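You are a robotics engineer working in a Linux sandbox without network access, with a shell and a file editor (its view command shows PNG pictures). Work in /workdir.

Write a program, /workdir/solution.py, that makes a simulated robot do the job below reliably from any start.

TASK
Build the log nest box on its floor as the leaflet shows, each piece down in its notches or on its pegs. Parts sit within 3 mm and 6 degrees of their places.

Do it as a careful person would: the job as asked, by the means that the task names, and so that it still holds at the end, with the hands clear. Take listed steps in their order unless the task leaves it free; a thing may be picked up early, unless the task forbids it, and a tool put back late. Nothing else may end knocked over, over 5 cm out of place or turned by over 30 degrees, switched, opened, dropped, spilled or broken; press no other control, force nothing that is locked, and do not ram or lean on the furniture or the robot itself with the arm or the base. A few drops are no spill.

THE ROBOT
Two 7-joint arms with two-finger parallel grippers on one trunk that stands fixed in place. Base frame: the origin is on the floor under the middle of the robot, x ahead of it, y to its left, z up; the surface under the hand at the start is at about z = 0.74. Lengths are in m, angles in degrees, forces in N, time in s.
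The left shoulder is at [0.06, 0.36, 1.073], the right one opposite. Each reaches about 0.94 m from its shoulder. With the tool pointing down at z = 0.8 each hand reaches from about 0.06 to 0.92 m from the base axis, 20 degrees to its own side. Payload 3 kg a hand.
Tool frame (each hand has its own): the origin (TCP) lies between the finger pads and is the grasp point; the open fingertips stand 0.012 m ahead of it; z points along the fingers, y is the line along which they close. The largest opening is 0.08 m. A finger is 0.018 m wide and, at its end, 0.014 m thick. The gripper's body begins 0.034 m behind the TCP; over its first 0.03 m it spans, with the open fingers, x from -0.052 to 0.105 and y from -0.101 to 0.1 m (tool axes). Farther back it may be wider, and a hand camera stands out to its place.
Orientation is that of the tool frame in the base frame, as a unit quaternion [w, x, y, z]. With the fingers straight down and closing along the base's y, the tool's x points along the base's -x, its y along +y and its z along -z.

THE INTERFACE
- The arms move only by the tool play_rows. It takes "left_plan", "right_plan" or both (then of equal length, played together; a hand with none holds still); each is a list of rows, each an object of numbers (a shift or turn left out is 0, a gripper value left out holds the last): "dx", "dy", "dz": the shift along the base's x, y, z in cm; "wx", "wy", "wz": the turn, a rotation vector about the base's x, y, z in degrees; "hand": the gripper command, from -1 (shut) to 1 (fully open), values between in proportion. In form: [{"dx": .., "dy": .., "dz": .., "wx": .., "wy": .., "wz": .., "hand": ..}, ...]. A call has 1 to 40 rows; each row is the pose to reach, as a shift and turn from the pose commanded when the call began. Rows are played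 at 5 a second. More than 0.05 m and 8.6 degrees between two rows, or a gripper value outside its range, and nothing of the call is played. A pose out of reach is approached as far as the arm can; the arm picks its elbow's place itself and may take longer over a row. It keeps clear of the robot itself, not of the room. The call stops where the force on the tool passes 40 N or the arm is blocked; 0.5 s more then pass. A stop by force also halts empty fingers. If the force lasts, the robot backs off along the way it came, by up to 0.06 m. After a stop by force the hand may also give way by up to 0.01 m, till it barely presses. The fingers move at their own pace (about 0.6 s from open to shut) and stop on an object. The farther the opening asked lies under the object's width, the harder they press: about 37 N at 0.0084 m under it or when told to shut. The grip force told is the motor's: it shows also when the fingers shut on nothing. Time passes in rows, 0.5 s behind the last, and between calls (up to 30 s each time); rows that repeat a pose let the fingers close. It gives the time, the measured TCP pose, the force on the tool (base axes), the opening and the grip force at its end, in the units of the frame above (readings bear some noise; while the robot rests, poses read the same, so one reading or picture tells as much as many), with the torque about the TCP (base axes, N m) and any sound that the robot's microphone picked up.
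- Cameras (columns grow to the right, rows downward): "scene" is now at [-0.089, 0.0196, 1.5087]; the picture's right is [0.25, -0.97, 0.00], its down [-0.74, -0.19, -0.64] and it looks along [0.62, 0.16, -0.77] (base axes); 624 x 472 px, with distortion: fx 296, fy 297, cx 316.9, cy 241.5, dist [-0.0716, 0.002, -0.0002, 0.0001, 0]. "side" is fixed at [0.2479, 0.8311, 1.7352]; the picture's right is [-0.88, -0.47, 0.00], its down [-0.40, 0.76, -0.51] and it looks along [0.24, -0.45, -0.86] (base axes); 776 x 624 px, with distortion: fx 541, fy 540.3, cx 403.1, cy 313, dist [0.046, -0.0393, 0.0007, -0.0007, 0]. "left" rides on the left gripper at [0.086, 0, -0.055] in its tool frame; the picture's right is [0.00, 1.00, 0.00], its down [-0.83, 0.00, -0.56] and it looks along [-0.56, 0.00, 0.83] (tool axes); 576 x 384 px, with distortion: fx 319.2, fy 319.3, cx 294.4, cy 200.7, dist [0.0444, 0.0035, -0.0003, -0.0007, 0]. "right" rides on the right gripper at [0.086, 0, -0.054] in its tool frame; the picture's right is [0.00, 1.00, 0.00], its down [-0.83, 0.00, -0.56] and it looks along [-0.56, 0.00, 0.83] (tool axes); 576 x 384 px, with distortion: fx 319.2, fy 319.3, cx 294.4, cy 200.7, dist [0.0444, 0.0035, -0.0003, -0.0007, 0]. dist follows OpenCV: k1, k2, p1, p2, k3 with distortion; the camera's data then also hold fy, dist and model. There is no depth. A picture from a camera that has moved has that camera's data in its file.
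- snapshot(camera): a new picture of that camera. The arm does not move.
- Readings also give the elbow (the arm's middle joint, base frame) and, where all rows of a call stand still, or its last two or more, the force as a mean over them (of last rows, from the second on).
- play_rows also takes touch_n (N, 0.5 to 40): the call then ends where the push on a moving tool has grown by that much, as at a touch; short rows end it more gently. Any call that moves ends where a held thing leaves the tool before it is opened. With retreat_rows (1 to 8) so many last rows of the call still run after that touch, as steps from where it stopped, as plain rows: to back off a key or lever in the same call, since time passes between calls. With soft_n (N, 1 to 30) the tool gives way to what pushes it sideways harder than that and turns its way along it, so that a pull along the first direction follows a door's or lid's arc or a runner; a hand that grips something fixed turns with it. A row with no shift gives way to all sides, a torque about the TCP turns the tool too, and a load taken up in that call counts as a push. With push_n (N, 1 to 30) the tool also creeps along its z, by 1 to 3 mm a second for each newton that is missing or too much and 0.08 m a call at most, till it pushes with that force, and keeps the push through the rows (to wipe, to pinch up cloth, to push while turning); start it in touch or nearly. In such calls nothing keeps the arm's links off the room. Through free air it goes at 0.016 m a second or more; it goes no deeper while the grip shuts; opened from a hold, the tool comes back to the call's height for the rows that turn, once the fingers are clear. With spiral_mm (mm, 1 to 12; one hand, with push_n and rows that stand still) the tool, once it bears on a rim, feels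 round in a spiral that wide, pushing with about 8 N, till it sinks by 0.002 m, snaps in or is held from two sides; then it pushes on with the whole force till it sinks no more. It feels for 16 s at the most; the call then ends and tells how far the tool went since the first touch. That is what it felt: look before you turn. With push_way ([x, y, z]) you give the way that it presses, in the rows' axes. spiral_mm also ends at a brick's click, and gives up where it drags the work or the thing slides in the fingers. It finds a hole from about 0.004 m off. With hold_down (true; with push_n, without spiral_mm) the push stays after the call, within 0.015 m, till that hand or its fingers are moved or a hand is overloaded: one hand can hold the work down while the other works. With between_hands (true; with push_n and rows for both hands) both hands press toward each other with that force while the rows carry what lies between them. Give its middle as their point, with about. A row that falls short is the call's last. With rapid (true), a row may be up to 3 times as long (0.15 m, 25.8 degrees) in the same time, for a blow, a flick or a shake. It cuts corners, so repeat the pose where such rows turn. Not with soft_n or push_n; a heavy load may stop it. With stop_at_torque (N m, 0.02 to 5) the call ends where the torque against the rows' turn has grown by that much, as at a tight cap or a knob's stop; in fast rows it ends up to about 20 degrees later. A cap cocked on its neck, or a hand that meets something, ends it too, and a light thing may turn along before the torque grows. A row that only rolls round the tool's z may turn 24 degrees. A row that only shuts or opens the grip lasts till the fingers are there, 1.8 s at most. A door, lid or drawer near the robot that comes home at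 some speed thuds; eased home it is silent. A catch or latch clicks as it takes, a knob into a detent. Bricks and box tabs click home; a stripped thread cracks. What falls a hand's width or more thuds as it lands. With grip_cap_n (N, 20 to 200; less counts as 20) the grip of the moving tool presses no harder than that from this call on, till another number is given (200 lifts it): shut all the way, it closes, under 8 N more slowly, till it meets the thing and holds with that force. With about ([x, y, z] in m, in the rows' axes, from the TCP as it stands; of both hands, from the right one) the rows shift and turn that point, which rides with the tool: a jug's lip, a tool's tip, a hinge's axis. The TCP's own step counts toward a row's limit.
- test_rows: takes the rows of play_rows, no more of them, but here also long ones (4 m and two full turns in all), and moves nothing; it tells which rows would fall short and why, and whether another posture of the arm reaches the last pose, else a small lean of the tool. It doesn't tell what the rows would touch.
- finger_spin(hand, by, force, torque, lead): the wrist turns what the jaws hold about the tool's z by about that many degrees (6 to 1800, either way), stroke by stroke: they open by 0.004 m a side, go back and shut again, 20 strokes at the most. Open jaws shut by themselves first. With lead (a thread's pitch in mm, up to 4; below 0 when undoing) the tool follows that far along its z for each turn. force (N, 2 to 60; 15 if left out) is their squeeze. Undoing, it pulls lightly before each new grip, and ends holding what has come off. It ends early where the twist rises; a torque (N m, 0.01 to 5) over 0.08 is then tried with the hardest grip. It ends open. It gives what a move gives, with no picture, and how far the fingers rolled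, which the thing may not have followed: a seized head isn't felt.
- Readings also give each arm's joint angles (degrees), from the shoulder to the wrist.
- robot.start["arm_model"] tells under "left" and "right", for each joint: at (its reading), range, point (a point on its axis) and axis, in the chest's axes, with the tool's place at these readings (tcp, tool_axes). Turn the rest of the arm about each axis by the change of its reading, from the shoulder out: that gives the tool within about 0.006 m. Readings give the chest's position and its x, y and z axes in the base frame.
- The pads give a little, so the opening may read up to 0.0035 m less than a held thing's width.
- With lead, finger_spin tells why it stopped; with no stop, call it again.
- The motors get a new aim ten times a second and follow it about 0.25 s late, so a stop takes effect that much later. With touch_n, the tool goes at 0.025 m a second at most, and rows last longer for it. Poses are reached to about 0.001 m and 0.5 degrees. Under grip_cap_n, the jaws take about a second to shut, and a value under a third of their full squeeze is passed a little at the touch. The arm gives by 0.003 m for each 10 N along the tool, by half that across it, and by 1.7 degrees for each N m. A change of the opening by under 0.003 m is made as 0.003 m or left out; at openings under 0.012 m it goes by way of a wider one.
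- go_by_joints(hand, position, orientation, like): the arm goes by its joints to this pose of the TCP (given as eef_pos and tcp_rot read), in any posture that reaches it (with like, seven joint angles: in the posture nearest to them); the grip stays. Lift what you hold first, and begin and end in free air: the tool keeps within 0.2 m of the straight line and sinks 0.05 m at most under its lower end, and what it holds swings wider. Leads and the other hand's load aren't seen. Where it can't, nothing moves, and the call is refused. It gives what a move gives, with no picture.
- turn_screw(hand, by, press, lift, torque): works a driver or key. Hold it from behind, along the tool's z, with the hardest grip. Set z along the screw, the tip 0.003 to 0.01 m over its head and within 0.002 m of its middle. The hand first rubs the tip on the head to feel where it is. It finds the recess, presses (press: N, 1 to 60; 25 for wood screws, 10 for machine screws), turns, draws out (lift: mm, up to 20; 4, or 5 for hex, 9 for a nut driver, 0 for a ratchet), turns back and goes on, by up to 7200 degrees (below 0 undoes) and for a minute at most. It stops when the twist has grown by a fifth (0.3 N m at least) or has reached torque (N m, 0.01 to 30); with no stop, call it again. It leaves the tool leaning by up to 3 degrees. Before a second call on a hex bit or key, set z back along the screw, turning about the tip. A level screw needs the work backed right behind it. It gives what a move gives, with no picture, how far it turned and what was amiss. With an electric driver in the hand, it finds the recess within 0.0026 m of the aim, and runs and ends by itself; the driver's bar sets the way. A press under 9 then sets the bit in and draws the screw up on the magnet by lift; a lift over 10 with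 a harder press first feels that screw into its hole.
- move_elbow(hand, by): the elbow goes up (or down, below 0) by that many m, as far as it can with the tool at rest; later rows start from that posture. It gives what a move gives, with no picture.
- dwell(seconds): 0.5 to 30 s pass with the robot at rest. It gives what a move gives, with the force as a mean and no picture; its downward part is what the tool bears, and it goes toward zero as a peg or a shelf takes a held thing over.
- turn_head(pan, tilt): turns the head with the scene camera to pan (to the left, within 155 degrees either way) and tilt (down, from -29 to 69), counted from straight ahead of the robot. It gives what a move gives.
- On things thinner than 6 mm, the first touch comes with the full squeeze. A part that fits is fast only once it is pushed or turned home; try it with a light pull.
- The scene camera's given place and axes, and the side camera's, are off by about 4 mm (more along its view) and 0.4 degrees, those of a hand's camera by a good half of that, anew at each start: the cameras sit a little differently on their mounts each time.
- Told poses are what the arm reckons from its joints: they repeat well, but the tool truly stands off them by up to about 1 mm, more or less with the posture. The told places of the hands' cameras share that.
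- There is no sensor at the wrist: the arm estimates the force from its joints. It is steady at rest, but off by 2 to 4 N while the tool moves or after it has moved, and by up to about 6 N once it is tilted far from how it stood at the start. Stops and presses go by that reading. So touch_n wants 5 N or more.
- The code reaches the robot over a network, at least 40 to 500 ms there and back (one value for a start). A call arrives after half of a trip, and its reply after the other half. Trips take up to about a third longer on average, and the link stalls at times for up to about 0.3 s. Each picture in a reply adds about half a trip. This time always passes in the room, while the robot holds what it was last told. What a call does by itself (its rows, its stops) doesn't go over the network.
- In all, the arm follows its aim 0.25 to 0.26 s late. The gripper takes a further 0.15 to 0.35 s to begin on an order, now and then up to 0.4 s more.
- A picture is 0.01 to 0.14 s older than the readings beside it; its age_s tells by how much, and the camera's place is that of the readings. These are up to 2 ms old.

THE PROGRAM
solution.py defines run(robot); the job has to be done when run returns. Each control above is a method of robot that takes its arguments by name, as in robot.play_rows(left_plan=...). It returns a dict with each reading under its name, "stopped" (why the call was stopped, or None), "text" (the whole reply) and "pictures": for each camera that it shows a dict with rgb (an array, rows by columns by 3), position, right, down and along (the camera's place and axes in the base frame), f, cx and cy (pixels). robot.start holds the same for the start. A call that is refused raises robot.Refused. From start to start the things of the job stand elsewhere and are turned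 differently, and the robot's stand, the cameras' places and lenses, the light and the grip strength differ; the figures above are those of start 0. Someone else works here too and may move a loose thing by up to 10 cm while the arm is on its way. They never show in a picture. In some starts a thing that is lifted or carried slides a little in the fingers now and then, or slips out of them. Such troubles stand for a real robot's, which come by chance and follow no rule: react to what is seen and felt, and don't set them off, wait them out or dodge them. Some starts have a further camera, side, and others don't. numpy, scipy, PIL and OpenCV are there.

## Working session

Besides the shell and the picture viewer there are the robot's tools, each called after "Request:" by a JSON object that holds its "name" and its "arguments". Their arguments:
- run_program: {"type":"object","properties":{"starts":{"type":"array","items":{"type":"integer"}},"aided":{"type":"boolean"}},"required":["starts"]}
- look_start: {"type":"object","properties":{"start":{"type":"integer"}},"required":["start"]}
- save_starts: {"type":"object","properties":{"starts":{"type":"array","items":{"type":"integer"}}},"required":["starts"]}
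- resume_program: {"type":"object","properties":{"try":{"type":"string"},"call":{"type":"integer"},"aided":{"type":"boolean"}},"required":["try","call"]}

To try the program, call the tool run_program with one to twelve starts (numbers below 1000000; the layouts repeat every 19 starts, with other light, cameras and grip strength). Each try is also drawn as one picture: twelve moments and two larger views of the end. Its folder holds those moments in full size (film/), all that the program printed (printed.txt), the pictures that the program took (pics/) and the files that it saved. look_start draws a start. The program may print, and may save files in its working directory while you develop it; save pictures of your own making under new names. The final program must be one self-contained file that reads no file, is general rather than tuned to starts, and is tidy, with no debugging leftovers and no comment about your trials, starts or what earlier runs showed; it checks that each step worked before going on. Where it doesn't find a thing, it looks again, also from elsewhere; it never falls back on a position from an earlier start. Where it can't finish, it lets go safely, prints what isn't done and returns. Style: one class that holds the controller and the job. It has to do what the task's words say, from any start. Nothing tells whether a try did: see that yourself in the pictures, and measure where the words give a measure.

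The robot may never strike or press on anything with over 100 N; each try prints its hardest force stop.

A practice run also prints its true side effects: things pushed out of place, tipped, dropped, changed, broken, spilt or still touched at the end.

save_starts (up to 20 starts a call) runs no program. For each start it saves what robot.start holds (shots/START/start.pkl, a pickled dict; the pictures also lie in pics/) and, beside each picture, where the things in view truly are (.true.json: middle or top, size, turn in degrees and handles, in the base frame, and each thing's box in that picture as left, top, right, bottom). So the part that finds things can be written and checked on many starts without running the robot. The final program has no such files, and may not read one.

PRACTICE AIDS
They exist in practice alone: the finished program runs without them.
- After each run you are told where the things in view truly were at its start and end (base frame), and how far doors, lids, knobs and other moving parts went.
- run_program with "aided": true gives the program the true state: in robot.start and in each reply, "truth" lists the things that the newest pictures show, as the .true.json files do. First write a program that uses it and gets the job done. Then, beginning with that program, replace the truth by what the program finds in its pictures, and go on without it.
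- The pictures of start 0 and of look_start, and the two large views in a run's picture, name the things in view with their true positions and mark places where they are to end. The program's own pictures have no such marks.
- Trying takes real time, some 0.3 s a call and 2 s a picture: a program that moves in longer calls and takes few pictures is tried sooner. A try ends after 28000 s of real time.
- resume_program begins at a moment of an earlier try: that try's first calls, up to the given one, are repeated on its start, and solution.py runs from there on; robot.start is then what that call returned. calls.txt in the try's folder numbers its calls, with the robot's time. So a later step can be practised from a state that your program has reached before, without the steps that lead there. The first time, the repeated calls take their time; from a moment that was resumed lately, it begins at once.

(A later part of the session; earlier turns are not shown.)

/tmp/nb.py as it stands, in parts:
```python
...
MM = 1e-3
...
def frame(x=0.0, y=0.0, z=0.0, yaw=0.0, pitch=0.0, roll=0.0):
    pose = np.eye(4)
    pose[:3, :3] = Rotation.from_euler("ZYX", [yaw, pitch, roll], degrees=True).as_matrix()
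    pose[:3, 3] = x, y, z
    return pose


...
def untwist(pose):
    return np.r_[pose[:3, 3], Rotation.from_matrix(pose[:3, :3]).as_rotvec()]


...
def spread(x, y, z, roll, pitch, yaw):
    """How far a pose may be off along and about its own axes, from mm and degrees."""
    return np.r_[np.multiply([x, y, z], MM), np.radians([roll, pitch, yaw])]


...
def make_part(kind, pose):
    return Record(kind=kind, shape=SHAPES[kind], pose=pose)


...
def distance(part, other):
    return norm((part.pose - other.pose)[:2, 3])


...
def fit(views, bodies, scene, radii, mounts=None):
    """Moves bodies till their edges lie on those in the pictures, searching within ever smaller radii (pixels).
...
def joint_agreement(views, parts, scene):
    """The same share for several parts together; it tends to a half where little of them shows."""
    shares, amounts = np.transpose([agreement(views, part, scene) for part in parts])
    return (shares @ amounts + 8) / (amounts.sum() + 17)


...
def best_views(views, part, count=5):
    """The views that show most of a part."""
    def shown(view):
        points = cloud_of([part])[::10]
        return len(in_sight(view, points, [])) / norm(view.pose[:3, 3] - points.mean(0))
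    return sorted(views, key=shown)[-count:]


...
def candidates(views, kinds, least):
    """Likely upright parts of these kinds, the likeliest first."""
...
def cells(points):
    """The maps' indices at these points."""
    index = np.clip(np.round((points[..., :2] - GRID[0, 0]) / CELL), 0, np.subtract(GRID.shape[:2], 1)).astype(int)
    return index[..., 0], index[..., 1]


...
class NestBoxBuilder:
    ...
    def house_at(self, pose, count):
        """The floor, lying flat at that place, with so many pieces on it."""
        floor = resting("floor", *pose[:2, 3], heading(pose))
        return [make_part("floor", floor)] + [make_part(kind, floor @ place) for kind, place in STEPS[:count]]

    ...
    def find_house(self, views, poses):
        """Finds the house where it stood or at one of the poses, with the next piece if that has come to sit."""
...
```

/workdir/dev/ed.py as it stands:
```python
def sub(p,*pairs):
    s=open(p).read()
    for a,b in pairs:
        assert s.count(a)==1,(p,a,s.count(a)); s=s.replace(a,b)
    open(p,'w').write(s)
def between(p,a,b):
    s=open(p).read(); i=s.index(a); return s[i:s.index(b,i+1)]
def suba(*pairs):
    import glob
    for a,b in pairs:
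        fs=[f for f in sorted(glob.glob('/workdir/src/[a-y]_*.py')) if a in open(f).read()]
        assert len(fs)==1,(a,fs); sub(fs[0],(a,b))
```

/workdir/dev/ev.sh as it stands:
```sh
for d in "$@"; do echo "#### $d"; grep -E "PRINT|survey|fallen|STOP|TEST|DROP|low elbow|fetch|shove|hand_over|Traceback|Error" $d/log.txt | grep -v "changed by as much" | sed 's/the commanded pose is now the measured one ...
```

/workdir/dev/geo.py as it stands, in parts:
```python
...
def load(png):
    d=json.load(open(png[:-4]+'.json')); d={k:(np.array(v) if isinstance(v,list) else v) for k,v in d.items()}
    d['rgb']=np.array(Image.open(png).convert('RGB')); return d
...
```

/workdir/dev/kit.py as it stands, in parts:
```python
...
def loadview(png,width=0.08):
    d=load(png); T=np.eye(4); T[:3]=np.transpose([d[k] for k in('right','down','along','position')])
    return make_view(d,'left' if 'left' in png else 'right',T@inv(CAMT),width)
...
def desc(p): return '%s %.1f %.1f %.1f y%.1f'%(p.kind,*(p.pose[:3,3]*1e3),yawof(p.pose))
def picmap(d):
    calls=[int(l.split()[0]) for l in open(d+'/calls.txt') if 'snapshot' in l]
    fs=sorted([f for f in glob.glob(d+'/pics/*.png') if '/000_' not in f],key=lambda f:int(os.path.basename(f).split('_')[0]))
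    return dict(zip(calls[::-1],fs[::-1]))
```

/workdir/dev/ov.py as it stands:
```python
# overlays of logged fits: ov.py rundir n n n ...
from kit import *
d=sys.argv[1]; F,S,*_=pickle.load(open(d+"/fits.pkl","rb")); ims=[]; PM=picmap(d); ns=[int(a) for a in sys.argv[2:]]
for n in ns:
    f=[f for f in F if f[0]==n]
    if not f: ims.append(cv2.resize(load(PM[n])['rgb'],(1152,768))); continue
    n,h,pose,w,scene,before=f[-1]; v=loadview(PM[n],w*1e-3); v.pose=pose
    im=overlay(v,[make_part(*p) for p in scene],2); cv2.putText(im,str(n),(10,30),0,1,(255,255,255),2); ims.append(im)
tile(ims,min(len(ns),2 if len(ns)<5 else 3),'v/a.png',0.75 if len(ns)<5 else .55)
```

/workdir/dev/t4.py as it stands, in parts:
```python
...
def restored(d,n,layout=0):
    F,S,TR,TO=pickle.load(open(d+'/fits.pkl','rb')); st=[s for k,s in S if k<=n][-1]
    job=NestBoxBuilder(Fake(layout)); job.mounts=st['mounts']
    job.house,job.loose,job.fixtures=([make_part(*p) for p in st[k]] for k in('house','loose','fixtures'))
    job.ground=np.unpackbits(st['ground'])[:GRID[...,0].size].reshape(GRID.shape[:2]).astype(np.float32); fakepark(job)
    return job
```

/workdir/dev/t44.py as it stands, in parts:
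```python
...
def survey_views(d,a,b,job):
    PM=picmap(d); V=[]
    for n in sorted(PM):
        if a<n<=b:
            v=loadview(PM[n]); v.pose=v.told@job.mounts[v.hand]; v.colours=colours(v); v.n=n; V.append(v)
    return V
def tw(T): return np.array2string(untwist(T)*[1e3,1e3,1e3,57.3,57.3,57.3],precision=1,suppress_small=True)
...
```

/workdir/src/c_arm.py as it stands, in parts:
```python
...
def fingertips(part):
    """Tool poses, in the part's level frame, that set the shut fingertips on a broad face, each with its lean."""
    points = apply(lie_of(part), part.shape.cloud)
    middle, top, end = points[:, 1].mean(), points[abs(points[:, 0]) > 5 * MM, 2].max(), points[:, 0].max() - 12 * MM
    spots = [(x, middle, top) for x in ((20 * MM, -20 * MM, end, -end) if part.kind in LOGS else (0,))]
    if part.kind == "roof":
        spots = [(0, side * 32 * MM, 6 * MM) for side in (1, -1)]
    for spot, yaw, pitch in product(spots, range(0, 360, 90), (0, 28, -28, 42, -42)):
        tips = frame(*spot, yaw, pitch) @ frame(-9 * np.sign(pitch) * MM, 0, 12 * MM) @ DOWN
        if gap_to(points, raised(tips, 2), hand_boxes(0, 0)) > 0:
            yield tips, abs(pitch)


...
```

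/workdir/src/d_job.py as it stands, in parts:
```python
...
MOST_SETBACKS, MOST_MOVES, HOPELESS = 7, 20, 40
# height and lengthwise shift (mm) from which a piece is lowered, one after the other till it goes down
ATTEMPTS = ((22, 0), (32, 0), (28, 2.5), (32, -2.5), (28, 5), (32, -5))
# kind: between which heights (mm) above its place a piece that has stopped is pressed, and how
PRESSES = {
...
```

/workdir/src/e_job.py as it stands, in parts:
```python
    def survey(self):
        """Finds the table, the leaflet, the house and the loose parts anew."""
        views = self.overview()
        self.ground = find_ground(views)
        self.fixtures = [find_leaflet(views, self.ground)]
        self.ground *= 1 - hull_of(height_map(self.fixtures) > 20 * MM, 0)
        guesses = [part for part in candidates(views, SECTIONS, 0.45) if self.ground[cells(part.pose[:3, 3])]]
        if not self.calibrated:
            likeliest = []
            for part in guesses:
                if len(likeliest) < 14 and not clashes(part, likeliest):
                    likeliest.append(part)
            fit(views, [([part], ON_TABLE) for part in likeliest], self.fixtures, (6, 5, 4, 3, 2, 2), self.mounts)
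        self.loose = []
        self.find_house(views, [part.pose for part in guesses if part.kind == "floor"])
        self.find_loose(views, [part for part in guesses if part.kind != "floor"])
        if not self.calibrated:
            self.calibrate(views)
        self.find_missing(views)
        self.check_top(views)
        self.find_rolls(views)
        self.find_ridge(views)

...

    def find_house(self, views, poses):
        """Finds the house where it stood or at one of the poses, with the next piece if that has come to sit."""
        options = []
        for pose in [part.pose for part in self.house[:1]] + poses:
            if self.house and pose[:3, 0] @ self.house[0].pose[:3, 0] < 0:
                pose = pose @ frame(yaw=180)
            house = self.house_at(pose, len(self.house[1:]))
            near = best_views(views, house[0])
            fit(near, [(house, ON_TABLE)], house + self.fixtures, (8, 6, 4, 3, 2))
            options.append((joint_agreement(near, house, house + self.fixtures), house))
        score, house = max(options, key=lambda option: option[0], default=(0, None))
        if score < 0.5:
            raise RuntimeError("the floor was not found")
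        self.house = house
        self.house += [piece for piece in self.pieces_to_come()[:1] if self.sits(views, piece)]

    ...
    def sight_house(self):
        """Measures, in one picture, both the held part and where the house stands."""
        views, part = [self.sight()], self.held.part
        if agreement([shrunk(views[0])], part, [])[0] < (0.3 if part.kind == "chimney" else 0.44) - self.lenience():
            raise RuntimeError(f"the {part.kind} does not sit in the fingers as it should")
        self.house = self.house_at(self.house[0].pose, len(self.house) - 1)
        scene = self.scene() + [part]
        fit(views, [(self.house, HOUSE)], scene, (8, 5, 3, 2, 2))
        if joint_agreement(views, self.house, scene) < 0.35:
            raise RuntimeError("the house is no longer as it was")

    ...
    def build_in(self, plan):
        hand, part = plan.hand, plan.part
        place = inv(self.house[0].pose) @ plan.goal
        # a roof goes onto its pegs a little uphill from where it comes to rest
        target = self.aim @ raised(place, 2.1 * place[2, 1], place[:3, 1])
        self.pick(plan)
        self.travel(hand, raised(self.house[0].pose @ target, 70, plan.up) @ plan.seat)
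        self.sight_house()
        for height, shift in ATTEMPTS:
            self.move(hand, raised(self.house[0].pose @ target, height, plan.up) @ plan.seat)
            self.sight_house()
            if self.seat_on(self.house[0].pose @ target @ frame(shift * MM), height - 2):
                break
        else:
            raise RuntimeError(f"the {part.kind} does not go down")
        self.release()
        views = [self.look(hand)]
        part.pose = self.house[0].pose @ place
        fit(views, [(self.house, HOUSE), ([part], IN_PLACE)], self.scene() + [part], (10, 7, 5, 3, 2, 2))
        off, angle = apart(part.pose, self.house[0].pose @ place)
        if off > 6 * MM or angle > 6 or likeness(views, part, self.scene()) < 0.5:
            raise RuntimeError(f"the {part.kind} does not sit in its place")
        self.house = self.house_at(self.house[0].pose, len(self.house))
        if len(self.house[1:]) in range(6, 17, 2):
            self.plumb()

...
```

```bash
cd /workdir; cat > dev/t52.py <<'E'
# the house estimate before each late piece, against the estimate from the final views all around
from kit import *
import collections
E=collections.defaultdict(list)
for d in sys.argv[1:]:
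    F,S,*_=pickle.load(open(d+'/fits.pkl','rb'))
    if len(S[-1][1]['house'])<21: continue
    PM=picmap(d); fs=[f for f in F if isinstance(f[5],str) and len(f[4])>=21 and f[4][20][0]=='chimney']
    if len(fs)<3: continue
    H=[make_part(*p) for p in fs[0][4]][:21]; V=[]
    for n,h,pose,w,*_ in fs: v=loadview(PM[n]); v.pose=pose; V.append(v)
    fit(V,[(H,spread(2,2,1,.1,.1,1))],H,(5,3,2,2)); T=H[0].pose
    for c in range(15,22):
        st=[s for k,s in S if len(s['house'])==c]
        if st: E[c].append(untwist(inv(T)@st[-1]['house'][0][1])[[0,1,5]]*[1e3,1e3,57.3])
for c,e in E.items(): e=np.array(e); print(c-1,'pieces',len(e),'mean',e.mean(0).round(2),'rms',np.sqrt((e**2).mean(0)).round(2),'max',abs(e).max(0).round(1))
E
python dev/t52.py runs/03[04]_* runs/04[235]_*; grep -B7 "PRINT Piece 5: the left hand met" runs/045_start97/log.txt | cut -c1-250 | sed 's/  */ /g';  grep -B4 -A3 "PRINT Piece 4: the left fingers\|PRINT Piece 13: the long log does not sit" runs/045_start99/log.txt | cut -c1-200 | sed 's/  */ /g'; grep -B26 -A1 "does not go down" runs/045_start101/log.txt | grep -v STOP | cut -c1-150 | sed 's/  */ /g'
```

```text
14 pieces 50 mean [-0.14  0.09  0.11] rms [0.62 0.73 0.3 ] max [1.3 2.1 0.7]
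15 pieces 50 mean [-0.19  0.06  0.11] rms [0.86 0.91 0.29] max [2.1 2.6 0.8]
16 pieces 50 mean [-0.12  0.17  0.06] rms [0.98 0.86 0.29] max [2.3 2.  0.8]
17 pieces 50 mean [-0.19  0.02  0.04] rms [0.84 0.82 0.27] max [2.  1.8 0.7]
18 pieces 50 mean [-0.23  0.2   0.04] rms [0.74 0.72 0.21] max [2.2 1.8 0.5]
19 pieces 50 mean [-0.17 -0.19  0.04] rms [0.64 0.73 0.18] max [1.7 2.8 0.5]
20 pieces 50 mean [ 0.    0.08 -0.02] rms [0.67 0.66 0.14] max [1.6 1.9 0.5]
[107 244s] fit floor [-0.3 0.1 0.5 0. 0.1 -0.1] like 0.75 agr 0.78 amt 285 
[108 248s] lower short 0.89 dF [-2.5 -1.2 2.2] w 0.0215 err [ 0.7 0.5 0.9 -0.1 -0.2 0.1]
[111 251s] fit floor [ 0.2 -0.1 0.2 0. 0. 0.1] like 0.49 agr 0.80 amt 686 
[111 251s] fit short log [-0.1 0.1 1.5 -0.1 0.9 0.1] like 0.86 agr 0.86 amt 273 rolled 0.67
[113 260s] == step 5 build_in left long log [0.637 0.302] -> [0.579 0.137] cost 7.6 open 32 grip [-18. 0. 4.5 0. 0. 0. ] 3s
[115 265s] fit long log [ 0.5 0.5 0.1 0. -0. -0.1] like 0.84 agr 0.85 amt 280 rolled 0.65
[116 270s] STOP left stopped in row 17 (left hand): the force on the tool changed by as much as was asked; the commanded pose now lies on the row's line, as far along as the tool got [0.638, 0.3205, 0.7686] [0.1, -0.2, -0.5] 0.032 {}
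[116 270s] PRINT Piece 5: the left hand met something.
[85 195s] fit floor [ 0.3 0.1 -0.2 0. -0. -0.1] like 0.75 agr 0.82 amt 674 
[85 195s] fit short log [-0.6 -0.2 0.8 -0.3 0.5 0.1] like 0.85 agr 0.86 amt 273 rolled 0.63
[87 204s] == step 4 build_in left short log [ 0.341 -0.036] -> [0.496 0.19 ] cost 7.0 open 38 grip [-3. 0. 4.5 0. 0. 0. ] 2s
[89 210s] fit short log [ 0.5 0.6 -0. 0. 0. -0. ] like 0.86 agr 0.87 amt 271 rolled 0.63
[92 218s] PRINT Piece 4: the left fingers did not close on their part.
[123 266s] survey from 94 house 3 {'chimney': 1, 'gable': 2, 'ridge': 1, 'short log': 5, 'long log': 6, 'roof': 2} [0.78 0.81 0.82 0.82] 14s
[124 266s] == step 4 build_in right short log [ 0.346 -0.136] -> [0.497 0.188] cost 8.2 open 38 grip [-3. 0. 4.5 0. 0. 0. ] 2s
[126 288s] fit short log [ 0.8 0.1 -0.2 -0. 0. 0. ] like 0.93 agr 0.94 amt 271 rolled 0.69
--
[291 662s] STOP left stopped in row 13 (left hand): the force on the tool changed by as much as was asked; the commanded pose now lies on the row's line, as far along as the tool got [0.4193, 0.1289, 
[291 662s] lower short 2.91 dF [0.1 0.3 0.6] w 0.0213 err [ 0.1 -0.2 3.1 0.3 -0.6 0.5]
[294 666s] fit floor [-0.5 -0.4 0.3 0. 0. 0.1] like 0.64 agr 0.71 amt 993 
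[294 666s] fit long log [-3.2 -0.8 7.7 0. 1.9 1.2] like 0.74 agr 0.78 amt 276 rolled 0.59
[294 666s] PRINT Piece 13: the long log does not sit in its place.
[310 693s] UNWIND left [-20.5, -20.9, -19.7, 135.6, -5.7, 80.2, 5.6]
[324 711s] survey from 294 house 12 {'gable': 2, 'chimney': 1, 'long log': 2, 'ridge': 1, 'roof': 2} [0.8 0.81 0.86 0.87] 37s
[324 711s] fallen long log [436.6 131.6 841.4 14. 0.8 8.4] askew 0.81
[260 600s] fit short log [-0. 0.8 0.3 -0. -0. 0. ] like 0.85 agr 0.86 amt 274 rolled 0.57
[266 614s] search short log [-0.1 0.6 0.6 -0.4 0.7 -0.1] agr 0.84
[266 614s] fit floor [-0.7 -0.6 0.7 -0. 0. -0.1] like 0.54 agr 0.71 amt 703 
[268 618s] search short log [-0. 0.2 0.8 -0. 0.4 -0.6] agr 0.81
[268 618s] fit floor [ 0.2 0.1 0.5 -0.1 0. 0.1] like 0.50 agr 0.62 amt 578 
[269 623s] lower short 3.28 dF [-1.7 -0.8 6.8] w 0.0212 err [ 0.8 -0.6 3.3 0.1 -0.5 0.2]
[272 625s] search short log [-0. 0.1 1. -0. -1.1 -0.8] agr 0.80
[272 625s] fit floor [ 0.3 0.1 0.7 -0. 0. -0.1] like 0.54 agr 0.63 amt 608 
[273 630s] lower short 4.01 dF [-0.2 0.4 2.2] w 0.0212 err [ 0.6 -0. 4. -0.2 -0.6 -0. ]
[275 631s] search short log [-0. 0.1 0.5 0.1 -1.7 -0.6] agr 0.83
[275 631s] fit floor [-0. 0.2 0.6 -0. 0. -0.1] like 0.49 agr 0.58 amt 590 
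[276 636s] lower short 4.57 dF [-1. -1.2 1.7] w 0.0212 err [-0.3 -0.4 4.6 0. -0. 0.2]
[278 637s] search short log [-0.2 0.5 0.7 -0.1 -1.9 -0.3] agr 0.81
[278 637s] fit floor [-0.2 0.2 0.6 -0. 0. -0. ] like 0.57 agr 0.60 amt 605 
[279 642s] lower short 4.75 dF [0.6 0.3 0.8] w 0.0212 err [ 0.2 -0.2 4.8 -0.1 -0.2 0. ]
[281 643s] search short log [ 0.2 0.6 0.6 -0.1 -2. -0.4] agr 0.83
[281 643s] fit floor [-0.1 0.1 0.5 0. 0. -0. ] like 0.42 agr 0.54 amt 596 
[282 647s] lower short 5.39 dF [0.5 0.7 1.5] w 0.0212 err [ 0.1 0.2 5.4 -0. -0. 0. ]
[284 649s] search short log [ 0.1 0.1 0.4 0.1 -1.5 -0.6] agr 0.83
[284 649s] fit floor [ 0.4 -0. 0.6 -0. 0. 0. ] like 0.69 agr 0.63 amt 601 
[285 653s] lower short 5.01 dF [ 0.5 -0.6 1.7] w 0.0212 err [ 0.9 -0.7 5. 0.1 0.3 -0.2]
[285 653s] PRINT Piece 11: the short log does not go down.
[289 661s] search short log [-2.4 1. 0.7 -0.1 -1.3 -0.7] agr 0.77
```

```bash
cd /workdir; sh dev/ev.sh runs/045_start{97,99,101,105} | cut -c1-150; awk -F'[][ ]' '$2>=240 && $2<=258 || $2>=289 && $2<=345' runs/045_start101/log.txt | grep -v STOP | cut -c1-150 | sed 's/  */ /g' | head -40; python dev/ov.py runs/045_start101 258 284; cp v/a.png v/b.png; python dev/ov.py runs/045_start97 115 115; python -c "
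from PIL import Image; import numpy as np
a=np.array(Image.open('v/a.png')); b=np.array(Image.open('v/b.png')); Image.fromarray(np.hstack([b,a[:,:a.shape[1]//2]])).resize((1950,433)).save('v/a.png')"
```

```text
#### runs/045_start97
[48 113s] survey house 0 [0.76 0.86 0.87 0.87] 19s
[116 270s] PRINT Piece 5: the left hand met something.
[158 356s] survey house 4 [0.78 0.84 0.85 0.87] 15s
[285 638s] == step 12 fetch right short log [ 0.844 -0.182] -> [ 0.672 -0.124] cost 16.3 open 38 grip [-3. -0.7 5.9 7. 0. 0. ] 1s
[390 866s] == step 17 fetch left roof [0.767 0.099] -> [0.648 0.332] cost 5.9 open 30 grip [15. 0. 19.5 0. 0. 0. ] 1s
[474 1043s] PRINT The nest box is built.
#### runs/045_start99
[39 87s] survey house 0 [0.75 0.82 0.82 0.83] 18s
[92 218s] PRINT Piece 4: the left fingers did not close on their part.
[123 266s] survey house 3 [0.78 0.81 0.82 0.82] 14s
[294 666s] PRINT Piece 13: the long log does not sit in its place.
[324 711s] survey house 12 [0.8 0.81 0.86 0.87] 37s
[324 711s] fallen long log [436.6 131.6 841.4 14. 0.8 8.4] askew 0.81
[326 744s] == step 13 fetch left long log [0.437 0.132] -> [ 0.48 -0.028] cost 2.8 open 38 grip [-18. 0. 4.5 0. 0. 0. ] 1s
[332 758s] STOP left stopped in row 6 (left hand): the held thing left the tool; [0.4197, 0.1277, 0.905] [-0.7, 2.0, -1.6] 0.0 {}
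[332 758s] PRINT Piece 13: the long log left the fingers.
[363 805s] survey house 12 [0.83 0.85 0.88 0.9 ] 43s
[363 805s] fallen long log [435.8 136.5 842.4 15.4 0.6 7.3] askew 0.83
[364 805s] == step 13 fetch right long log [0.436 0.137] -> [ 0.48 -0.028] cost 3.9 open 38 grip [-18. 0. 4.5 0. 0. 0. ] 1s
[474 1106s] STOP left stopped in row 6 (left hand): the held thing left the tool; [0.6191, 0.1818, 0.9705] [-2.7, 1.5, -1.0] 0.0 {'heard': 'thud'}
[474 1106s] PRINT Piece 18: the roof left the fingers.
[503 1149s] survey house 17 [0.82 0.87 0.94] 10s
[527 1215s] STOP left stopped in row 12 (left hand): the held thing left the tool; [0.4616, 0.3698, 0.9158] [-1.3, 1.0, 0.5] 0.0 {}
[527 1215s] PRINT Piece 19: the roof left the fingers.
[557 1258s] survey house 18 [0.89 0.96] 11s
[599 1361s] PRINT The nest box is built.
#### runs/045_start101
[39 94s] survey house 0 [0.81 0.82 0.82 0.82] 21s
[100 235s] == step 5 fetch left roof [0.726 0.151] -> [0.792 0.572] cost 3.4 open 30 grip [ 0. 0. 19.5 0. 0. 0. ] 1s
[106 249s] STOP left stopped in row 6 (left hand): the held thing left the tool; [0.7271, 0.1517, 0.8212] [-2.4, -2.5, 0.0] 0.0 {}
[106 249s] PRINT Piece 5: the roof left the fingers.
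[137 300s] survey house 4 [0.8 0.82 0.82 0.82] 16s
[139 319s] == step 5 fetch left roof [0.728 0.151] -> [0.792 0.572] cost 4.2 open 30 grip [-28. 0. 19.5 0. 0. 0. ] 1s
[285 653s] PRINT Piece 11: the short log does not go down.
[324 721s] survey house 10 [0.76 0.81 0.84 0.85] 13s
[508 1188s] PRINT The nest box is built.
#### runs/045_start105
[39 86s] survey house 0 [0.84 0.86 0.87 0.87] 21s
[248 554s] STOP left stopped in row 8 (left hand): the held thing left the tool; [0.6253, 0.3882, 0.8462] [1.0, -0.1, -2.3] 0.0 {}
[248 554s] PRINT Piece 13: the long log left the fingers.
[280 600s] survey house 12 [0.84 0.87 0.88 0.88] 14s
[427 939s] PRINT The nest box is built.
[240 550s] fit long log [-0.1 -0.5 0.3 -0. -0. 0.1] like 0.89 agr 0.91 amt 262 rolled 0.63
[246 565s] search long log [-1.5 1.1 -0.4 0.2 0.1 0. ] agr 0.82
[246 565s] fit floor [ 0.1 0.2 0.2 -0. 0. -0.1] like 0.81 agr 0.73 amt 751 
[248 569s] search long log [-1.8 1. -0.2 0.2 0.1 0. ] agr 0.77
[248 569s] fit floor [-0. -0.3 0.2 -0. 0. -0.1] like 0.70 agr 0.74 amt 520 
[249 574s] lower short 0.60 dF [-0.1 -1.2 1.7] w 0.0211 err [ 0.8 -0.1 0.6 0.2 0. 0.2]
[252 578s] fit floor [-0. 0.1 -0.1 0. 0. -0. ] like 0.91 agr 0.77 amt 848 
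[252 578s] fit long log [-0.4 -0.1 2.1 -0.4 0.7 -0.2] like 0.63 agr 0.71 amt 261 rolled 0.57
[256 589s] PLUMB 10 aim base [-0.82 0.18] yaw 0.19 stray [0.43 0. ]
[258 594s] == step 11 build_in right short log [ 0.688 -0.062] -> [0.465 0.171] cost 7.6 open 38 grip [-3. 0. 4.5 0. 0. 0. ] 1s
[289 661s] search short log [-2.4 1. 0.7 -0.1 -1.3 -0.7] agr 0.77
[291 668s] lower short 0.30 dF [0.4 1. 2.6] w 0.0212 err [-0.1 -0.1 0.3 -0.1 0.3 -0.1]
[294 673s] fit short log [0.1 0.7 0.1 0. 0. 0.7] like 0.71 agr 0.73 amt 275 rolled 0.56
[324 721s] survey from 294 house 10 {'gable': 2, 'chimney': 1, 'long log': 2, 'short log': 2, 'ridge': 1, 'roof': 2} [0.76 0.81 0.84 0.85] 13s
[326 738s] == step 11 build_in left short log [ 0.552 -0.027] -> [0.465 0.172] cost 6.6 open 38 grip [-14. 0. 4.5 0. 0. 0. ] 1s
[328 744s] fit short log [ 0.4 0. 0. -0. 0. -0.1] like 0.77 agr 0.79 amt 266 rolled 0.61
[334 759s] search short log [-1.2 0.2 -0.3 0. 0.1 -0.1] agr 0.80
[334 759s] fit floor [ 0.6 0.2 -0.1 -0.1 -0. 0.1] like 0.59 agr 0.74 amt 1024 
[336 763s] search short log [-1.3 -0. -0. 0. 0.2 -0.2] agr 0.77
[336 763s] fit floor [-0.5 -0.3 -0.5 -0.1 -0. 0.2] like 0.84 agr 0.73 amt 747 
[337 767s] lower short 2.04 dF [ 0.6 -1.5 4.8] w 0.0211 err [-0.2 0.8 2. 0. 0.3 -0.1]
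[340 772s] fit floor [ 0. 0.2 0.4 -0. 0.1 0. ] like 0.71 agr 0.76 amt 1151 
[340 772s] fit short log [-1. 0. 3.4 0.4 1.1 -0. ] like 0.82 agr 0.83 amt 269 rolled 0.55
[342 777s] == step 12 build_in right short log [ 0.508 -0.325] -> [0.596 0.183] cost 12.7 open 38 grip [-25. 0. 7. 0. -22. 0.] 0s
[344 785s] fit short log [-0.1 0.7 0.6 0. -0. -0. ] like 0.90 agr 0.89 amt 237 rolled 0.66Traceback (most recent call last):
  File "/workdir/dev/ov.py", line 6, in <module>
    if not f: ims.append(cv2.resize(load(PM[n])['rgb'],(1152,768))); continue
                                         ~~^^^
KeyError: 258
Traceback (most recent call last):
  File "<string>", line 3, in <module>
    a=np.array(Image.open('v/a.png')); b=np.array(Image.open('v/b.png')); Image.fromarray(np.hstack([b,a[:,:a.shape[1]//2]])).resize((1950,433)).save('v/a.png')
                                                                                          ~~~~~~~~~^^^^^^^^^^^^^^^^^^^^^^^^^
ValueError: all the input array dimensions except for the concatenation axis must match exactly, but along dimension 0, the array at index 0 has size 845 and the array at index 1 has size 576
```

View /workdir/v/a.png

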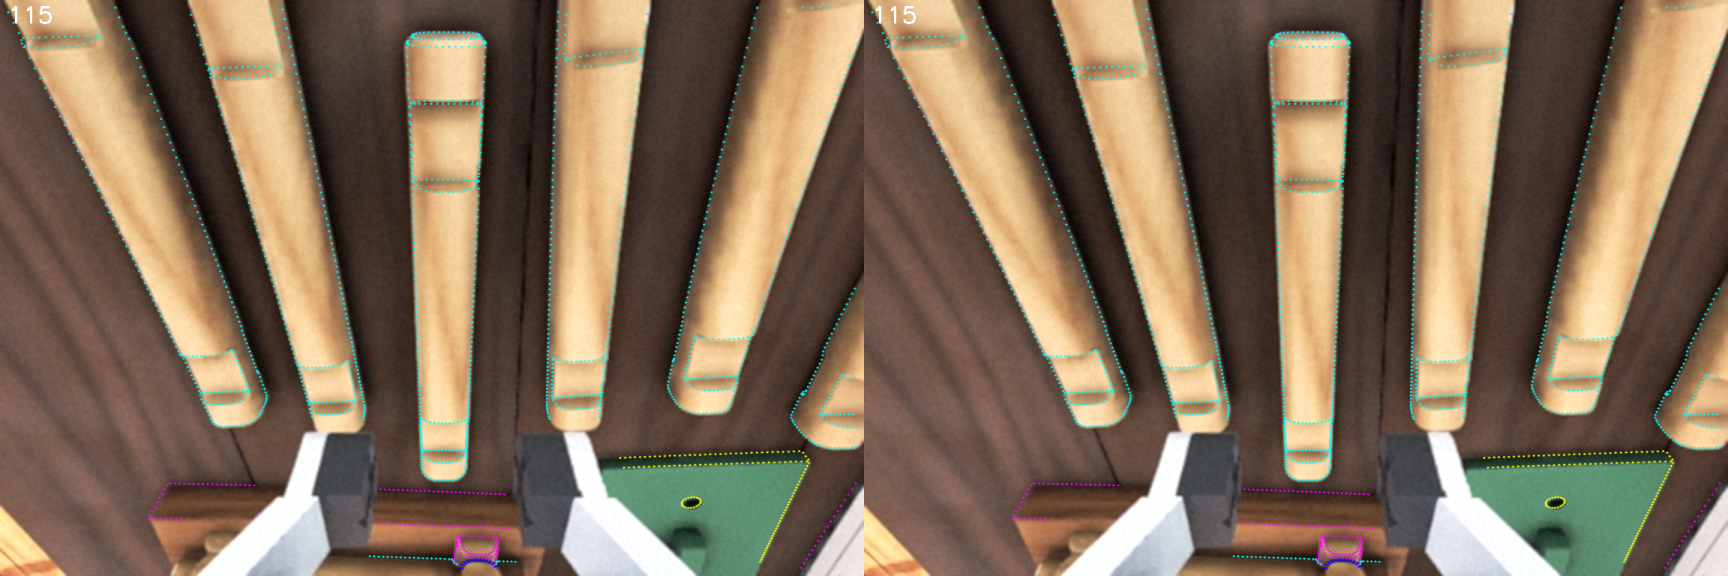

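```bash
cd /workdir; python - <<'E'
import sys; sys.path.insert(0,'dev')
from kit import *
for d,n in(('runs/045_start97',116),('runs/045_start99',92)):
    S=pickle.load(open(d+'/fits.pkl','rb'))[1]; a=[s for k,s in S if k<=n][-1]['loose']; b=[s for k,s in S if k>n][0]['loose']
    for k,T in b:
        e=min((norm(T[:2,3]-U[:2,3]),tuple(U[:2,3].round(3))) for q,U in a if q==k)
        if e[0]>.003: print(d,k,T[:2,3].round(3),'nearest before',np.array(e[1]),'%.0f mm'%(e[0]*1e3))
E
python dev/ov.py runs/045_start101 252 268 284 336
```

```text
runs/045_start97 long log [0.65  0.401] nearest before [0.688 0.335] 76 mm
runs/045_start99 short log [ 0.346 -0.136] nearest before [ 0.341 -0.036] 100 mm
```

View /workdir/v/a.png

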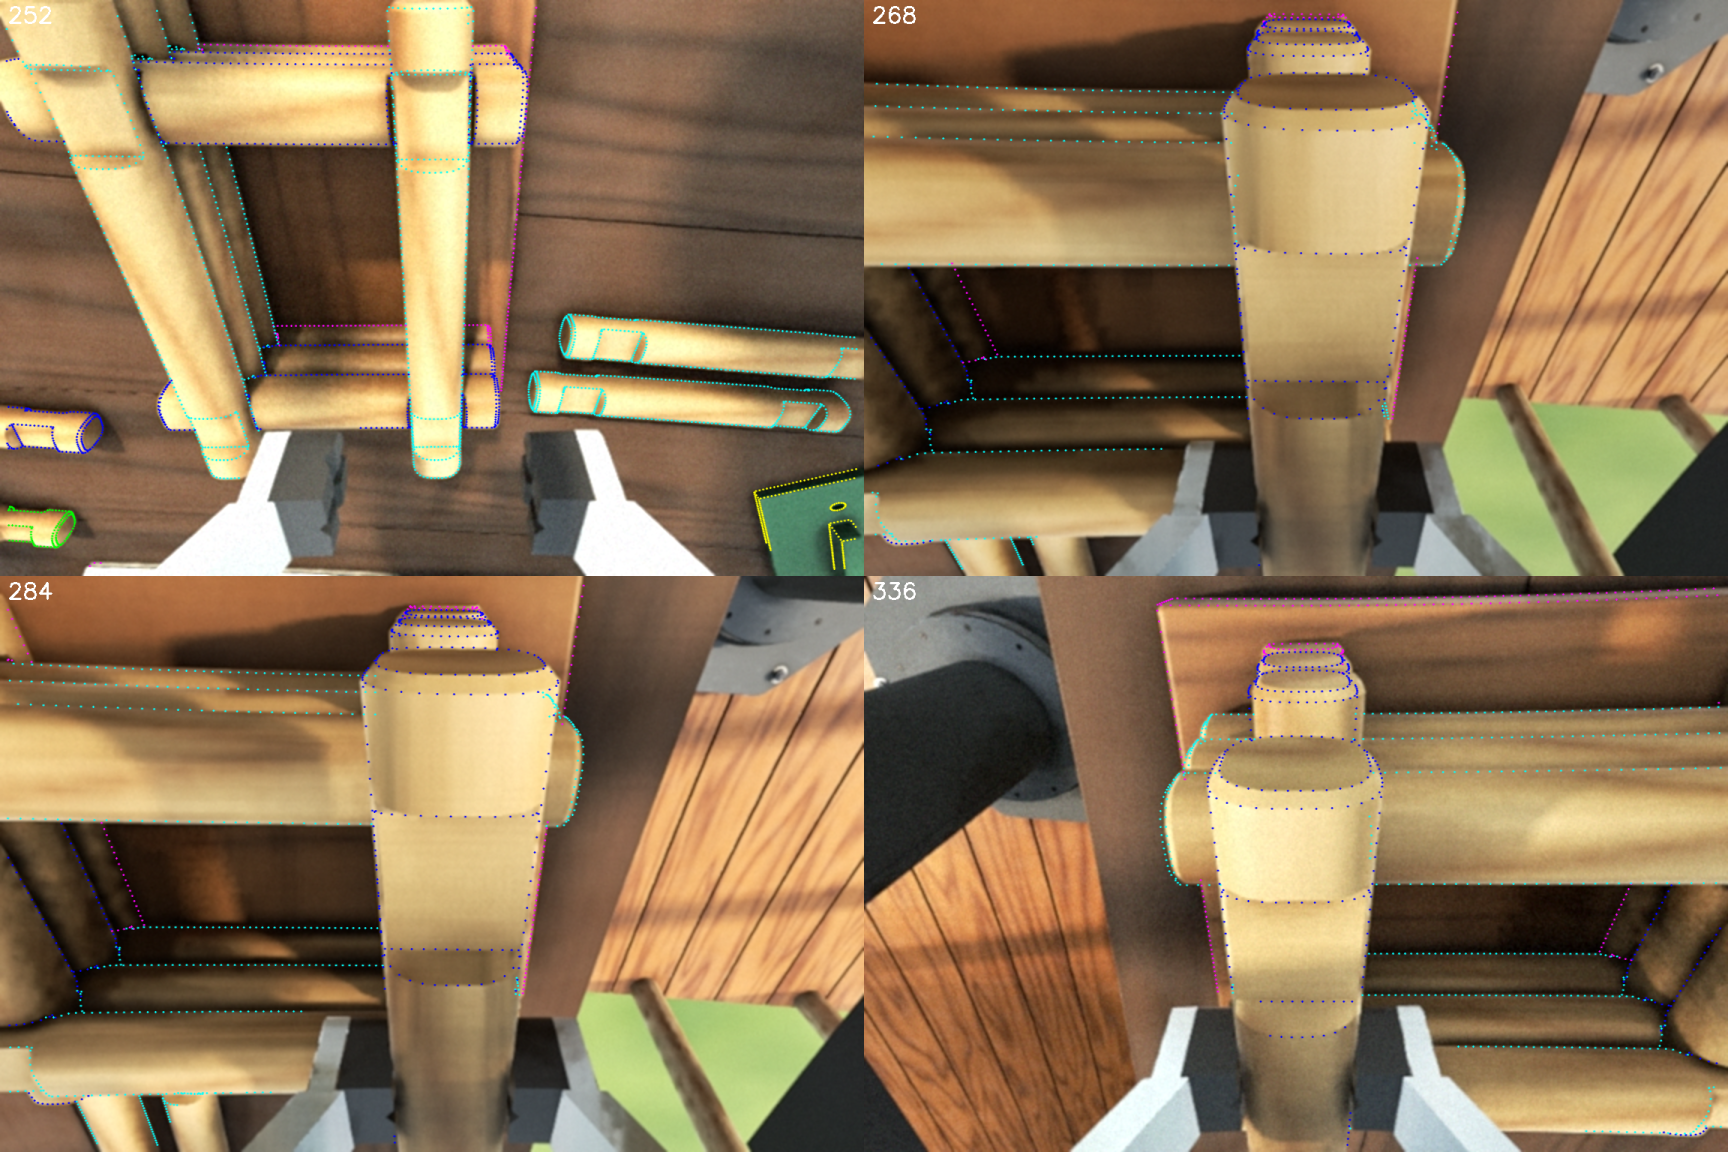

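```bash
cd /workdir; cat > /tmp/e2.py <<'E'
import sys; sys.path.insert(0,'/workdir/dev')
from ed import *
suba(
('''# height and lengthwise shift (mm) from which a piece is lowered, one after the other till it goes down
ATTEMPTS = ((22, 0), (32, 0), (28, 2.5), (32, -2.5), (28, 5), (32, -5))
''','''# height, lengthwise and crosswise shift (mm) from which a piece is lowered, one after the other till it goes down
ATTEMPTS = ((22, 0, 0), (32, 0, 0), (28, 2.5, 0), (32, -2.5, 0), (28, 0, 1.5), (32, 0, -1.5), (28, 5, 0), (32, -5, 0))
'''),
('''        for height, shift in ATTEMPTS:''','''        for height, along, across in ATTEMPTS:'''),
('''target @ frame(shift * MM), height - 2)''','''target @ frame(along * MM, across * MM), height - 2)'''),
('''        """Measures, in one picture, both the held part and where the house stands."""''',
 '''        """Measures, in one picture, both the held part and where the house stands, unless a roof hides that."""'''),
('''        self.house = self.house_at(self.house[0].pose, len(self.house) - 1)
        scene''','''        if part.kind == "roof":
            return
        self.house = self.house_at(self.house[0].pose, len(self.house) - 1)
        scene'''),
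('''        """Finds the house where it stood or at one of the poses, with the next piece if that has come to sit."""
        options = []
        for pose in [part.pose for part in self.house[:1]] + poses:
''','''        """Finds the house near where it stood or at one of the poses, with the next piece if that has come to sit."""
        shifts, options = [frame(*shift) for shift in product((0, -12 * MM, 12 * MM), repeat=2)], []
        for pose in [part.pose @ shift for part in self.house[:1] for shift in shifts] + poses:
'''),
)
E
python /tmp/e2.py; awk 'length>120' src/[a-y]_*.py; cat > /tmp/t.py <<'E'
import sys; sys.path.insert(0,'/workdir/dev')
from t44 import *
d='runs/045_start102'; job=restored(d,999); V=survey_views(d,445,474,job); print(desc(job.house[0])); good=restored(d,400).house[0].pose; n=len(job.house)-1
t=time.time(); job.find_house(V,[]); print(desc(job.house[0]),len(job.house)-1,'%.0fs'%(time.time()-t))
rng=np.random.default_rng(0)
for k in range(10):
    e=np.r_[rng.normal(size=2)*.012,0,rng.normal()*3]; job.house=job.house_at(good@frame(*e),n)
    try: job.find_house(V,[]); print((e*[1e3,1e3,1,1]).round(),tw(inv(good)@job.house[0].pose),'%.2f'%joint_agreement(best_views(V,job.house[0]),job.house,job.house))
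    except RuntimeError as x: print((e*[1e3,1e3,1,1]).round(),x)
E
python /tmp/t.py
```

```text
floor 412.2 238.6 740.8 y90.2
floor 402.9 238.0 740.4 y90.9 18 6s
[ 2. -2.  0.  2.] [-0.5 -0.7  0.4  0.2 -0.  -0.4] 0.69
[ 1. -6.  0.  1.] [-0.5 -0.7  0.4  0.2 -0.  -0.4] 0.69
[16. 11.  0. -2.] [-0.5 -0.7  0.4  0.2 -0.  -0.4] 0.69
[-15.  -7.   0.   0.] [-0.5 -0.7  0.4  0.2 -0.  -0.4] 0.69
[-28.  -3.   0.  -4.] the floor was not found
[-9. -7.  0. -1.] [-0.5 -0.7  0.4  0.2 -0.  -0.4] 0.69
[ 5. 13.  0. -0.] [-0.5 -0.7  0.4  0.2 -0.  -0.4] 0.69
[16. -8.  0.  1.] [-0.5 -0.7  0.5  0.2 -0.  -0.4] 0.69
[11.  1.  0. -2.] [-0.5 -0.7  0.4  0.2 -0.  -0.4] 0.69
[-11.  -5.   0.   1.] [-0.5 -0.7  0.4  0.2 -0.  -0.4] 0.69
```

```bash
cd /workdir; cat > /tmp/e3.py <<'E'
import sys; sys.path.insert(0,'/workdir/dev')
from ed import *
suba(
('''        """Finds the house near where it stood or at one of the poses, with the next piece if that has come to sit."""
        shifts, options = [frame(*shift) for shift in product((0, -12 * MM, 12 * MM), repeat=2)], []
        for pose in [part.pose @ shift for part in self.house[:1] for shift in shifts] + poses:
''','''        """Finds the house near where it stood or near one of the floors, with the next piece if that has come to sit."""
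        options = []
        for floor, x, y in product(self.house[:1] + floors, *[(0, -12 * MM, 12 * MM)] * 2):
            pose = floor.pose @ frame(x, y)
'''),
('def find_house(self, views, poses):','def find_house(self, views, floors):'),
('self.find_house(views, [part.pose for part in guesses if part.kind == "floor"])','self.find_house(views, [part for part in guesses if part.kind == "floor"])'),
)
E
python /tmp/e3.py; awk 'length>120' src/[a-y]_*.py; cat > /tmp/t.py <<'E'
import sys; sys.path.insert(0,'/workdir/dev')
from t44 import *
for d,a,b in(('045_start102',445,474),('045_start99',94,123),('045_start99',474,503),('045_start101',294,324),('045_start105',250,280),('043_start86',387,417),('043_start85',120,150)):
    d='runs/'+d; job=restored(d,a); V=survey_views(d,a,b,job)[:14]; good=job.house[0].pose; n=len(job.house)-1; job.loose=[]
    job.house=job.house_at(frame(.07,.07)@good,n); C=candidates(V,['floor'],.45); t=time.time()
    try: job.find_house(V,C); r=tw(inv(good)@job.house[0].pose)
    except RuntimeError as x: r=x
    print(d,n,[tw(inv(good)@c.pose) for c in C],r,'%.0fs'%(time.time()-t))
E
python /tmp/t.py
```

```text
        """Finds the house near where it stood or near one of the floors, with the next piece if that has come to sit."""
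runs/045_start102 18 ['[436.2 273.5   0.   -0.   -0.  -91.1]', '[435.7 251.5   0.   -0.   -0.  -91.1]'] the floor was not found 12s
runs/045_start99 3 ['[ 1.1 -1.6  0.   0.   0.   0.9]', '[-198.5  499.     0.     0.     0.    -7.1]', '[-173.   477.6    0.     0.     0.    84.9]', '[162.  238.4   0.    0.    0.   80.9]'] [ 0.4 -1.5  0.6 -0.   0.   0.1] 6s
runs/045_start99 17 ['[-196.5  501.8    0.     0.     0.    -7.3]', '[-171.3  478.4    0.     0.     0.    84.7]'] the floor was not found 14s
runs/045_start101 10 ['[-215.1  234.3    0.     0.     0.    87.1]'] the floor was not found 7s
runs/045_start105 12 ['[ 326.8 -479.3    0.    -0.    -0.  -177. ]', '[ 1.1  0.2  0.   0.   0.  -1. ]', '[ 292.5 -284.9    0.     0.     0.   -89. ]'] [-0.7 -0.1  0.3  0.  -0.   0.1] 14s
runs/043_start86 14 ['[ 328.4 -468.1    0.2    0.    -0.  -177.1]', '[ 281.6 -252.2    0.2    0.    -0.   -93.1]', '[246.1 495.   -0.   -0.   -0.  -77.1]', '[ 0.4  4.   0.  -0.  -0.  -1.1]'] [-0.2 -0.1 -0.1  0.  -0.  -0.2] 20s
runs/043_start85 5 ['[1.  0.  0.  0.  0.  1.5]', '[-168.8  523.6    0.     0.     0.    77.5]'] [ 0.2  0.3  0.3 -0.  -0.  -0. ] 6s
```

```bash
cd /workdir; grep -h "PRINT Piece" runs/0[34]*/log.txt | sed 's/.*PRINT Piece [0-9]*: //; s/long log\|short log\|ridge\|gable\|roof\|chimney/X/; s/left \(hand\|fingers\)\|right \(hand\|fingers\)/H/' | sort | uniq -c | sort -rn; grep "no longer as it was" runs/*/log.txt | cut -c1-100; python - <<'E'
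import pickle,glob,numpy as np
for d in sorted(glob.glob('runs/0[2-4]*/fits.pkl')):
    try: S=pickle.load(open(d,'rb'))[1]
    except Exception: continue
    H=[(k,len(s['house']),s['house'][0][1][:2,3]) for k,s in S if s.get('house')]
    for a,b in zip(H,H[1:]):
        if np.linalg.norm(a[2]-b[2])>.006: print(d,a[:2],b[:2],(b[2]-a[2]).round(3))
E
```

```text
     48 the X left the fingers.
     18 found no X that a hand can get at.
     11 the H met something.
     10 the X does not lie as expected.
      7 the floor was not found.
      5 the X does not go down.
      5 the H did not close on their part.
      3 the X does not sit in the fingers as it should.
      3 the X does not sit in its place.
      3 a X is no longer where it was.
      1 the H did not get where it should.
runs/020_start42/log.txt:[47 126s] PRINT Step 1: the house is no longer as it was.
runs/020_start42/fits.pkl (39, 1) (84, 1) [ 0.039 -0.003]
runs/045_start102/fits.pkl (409, 19) (659, 19) [ 0.01  -0.001]
```

```bash
cd /workdir; cat > /tmp/t.py <<'E'
import sys; sys.path.insert(0,'/workdir/dev')
from t44 import *
for d,a,b in(('045_start102',445,474),('045_start99',474,503),('045_start101',294,324),('045_start99',294,324),('043_start93',347,377),('042_start73',214,244),('043_start90',267,297)):
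    d='runs/'+d; job=restored(d,a); V=survey_views(d,a,b,job)[:14]; good=job.house[0].pose; n=len(job.house)-1; job.loose=[]
    job.house=job.house_at(frame(.07,.07)@good,n); C=[c for c in candidates(V,['floor'],.15) if distance(c,job.house[0])<.15]; t=time.time()
    try: job.find_house(V,C[:3]); r=tw(inv(good)@job.house[0].pose)
    except RuntimeError as x: r=x
    print(d,n,[untwist(inv(good)@c.pose)[[0,1,5]].__mul__([1e3,1e3,57.3]).round().tolist() for c in C],r,'%.0fs'%(time.time()-t))
E
python /tmp/t.py
```

```text
runs/045_start102 18 [[-1.0, 2.0, 1.0], [-0.0, 48.0, 1.0], [69.0, -3.0, -83.0]] [-1.2 -1.   0.4  0.1  0.  -0.2] 25s
runs/045_start99 17 [[2.0, 1.0, 1.0], [2.0, 23.0, 1.0], [33.0, -20.0, 89.0]] [ 0.5 -0.8  0.3 -0.1 -0.   0. ] 28s
runs/045_start101 10 [[-2.0, -1.0, -1.0], [-8.0, 30.0, -5.0], [68.0, -3.0, 75.0], [-10.0, 92.0, 7.0], [64.0, 122.0, 99.0]] [ 0.4  0.3  0.4 -0.   0.  -0.2] 17s
runs/045_start99 12 [[-1.0, 2.0, 1.0], [-31.0, 20.0, 93.0], [-29.0, -25.0, 89.0], [61.0, 21.0, 89.0], [60.0, -26.0, 89.0], [-2.0, 59.0, 1.0]] [-0.6 -0.5  0.8  0.  -0.   0.1] 19s
runs/043_start93 17 [[-1.0, 1.0, 1.0], [52.0, 10.0, 81.0]] [ 0.1  0.3  0.3 -0.  -0.1 -0.1] 23s
runs/042_start73 10 [[0.0, 1.0, 1.0], [1.0, -27.0, -175.0], [-64.0, -17.0, -91.0], [5.0, -91.0, -175.0]] [-0.3  1.3  1.   0.  -0.  -0.1] 17s
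runs/043_start90 10 [[-3.0, 1.0, -1.0], [22.0, 1.0, 3.0], [-1.0, -60.0, -1.0], [35.0, 79.0, 95.0], [0.0, 53.0, -1.0], [21.0, -59.0, -1.0]] [-0.4  0.1  0.1 -0.  -0.   0.1] 15s
```

```bash
cd /workdir; cat > /tmp/e4.py <<'E'
import sys; sys.path.insert(0,'/workdir/dev')
from ed import *
old=between('/workdir/src/e_job.py','    def find_house(','            if self.house and pose[:3, 0]')
suba(
(old,'''    def find_house(self, views):
        """Finds the house, near its last place if it has one, with the next piece if that has come to sit."""
        poses = [floor.pose for floor in candidates(views, ["floor"], 0.15) if self.ground[cells(floor.pose[:3, 3])]
                 if not self.house or distance(floor, self.house[0]) < 0.15][:5]
        poses += [floor.pose @ frame(x, y) for floor, x, y in product(self.house[:1], *[(0, -0.012, 0.012)] * 2)]
        options = []
        for pose in poses:
'''),
('self.find_house(views, [part for part in guesses if part.kind == "floor"])','self.find_house(views)'),
)
E
python /tmp/e4.py; awk 'length>120' src/[a-y]_*.py; cat > /tmp/t.py <<'E'
import sys; sys.path.insert(0,'/workdir/dev')
from t44 import *
# first surveys of saved runs: the floor against the run's own estimate
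for d in sorted(glob.glob('runs/04[25]_*'))[int(sys.argv[1])::2]:
    S=pickle.load(open(d+'/fits.pkl','rb'))[1]; n=S[0][0]; job=restored(d,n); V=survey_views(d,0,n,job)[:14]; good=job.house[0].pose; job.house=[]; job.loose=[]
    job.find_house(V); e=untwist(inv(good)@job.house[0].pose); print(d[9:],len(job.house),'%.1f'%(norm(e[:2])*1e3),'%.1f'%(np.degrees(e[5])%180),end='; ')
for d,a,b in (('045_start102',445,474),('045_start99',474,503),('045_start101',294,324),('034_start65',399,429))[int(sys.argv[1])::2]:
    d='runs/'+d; job=restored(d,a); V=survey_views(d,a,b,job)[:14]; good=job.house[0].pose; n=len(job.house)-1; job.loose=[]
    for off in (0,.07):
        job.house=job.house_at(frame(off,off)@good,n)
        try: job.find_house(V); r=tw(inv(good)@job.house[0].pose)
        except RuntimeError as x: r=x
        print('\n',d,n,off,r,end='')
print()
E
python /tmp/t.py 0 > /tmp/s1.txt & sleep 3; python /tmp/t.py 1; wait; cat /tmp/s1.txt
```

```text
start500 1 0.2 180.0; start74 1 0.0 0.1; start77 1 0.1 179.9; start78 1 0.1 180.0; start80 1 0.2 0.1; start89 1 0.2 180.0; start101 1 0.3 180.0; start103 1 0.2 180.0; start105 1 0.3 0.1; start95 1 0.2 0.0; start97 1 0.2 180.0; start99 1 0.5 0.1; 
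 runs/045_start99 17 0 [ 0.5 -0.8  0.3 -0.1 -0.   0. ]
 runs/045_start99 17 0.07 [ 0.5 -0.8  0.3 -0.1 -0.   0. ]
 runs/034_start65 19 0 [ 0.2  0.7  0.9 -0.   0.1  0.3]
 runs/034_start65 19 0.07 the floor was not found
start12345 1 0.5 0.1; start73 1 0.5 0.0; start76 1 0.1 0.0; start777777 1 0.5 0.0; start79 1 0.2 0.0; start81 1 0.3 0.0; start100 1 0.2 0.0; start102 1 0.5 0.0; start104 1 0.2 0.1; start93 1 0.1 0.0; start96 1 0.2 180.0; start98 1 0.2 180.0; 
 runs/045_start102 18 0 [-1.2 -1.   0.4  0.1  0.  -0.2]
 runs/045_start102 18 0.07 [-1.2 -1.   0.4  0.1  0.  -0.2]
 runs/045_start101 10 0 [ 0.4  0.3  0.4 -0.   0.  -0.2]
 runs/045_start101 10 0.07 [ 0.4  0.3  0.4 -0.   0.  -0.2]
```

```bash
cd /workdir; cat src/?_*.py > solution.py; python -c "import ast;ast.parse(open('solution.py').read())"; rm -rf runs/030_*/pics/*.json.bak
```

```text
(no output)
```

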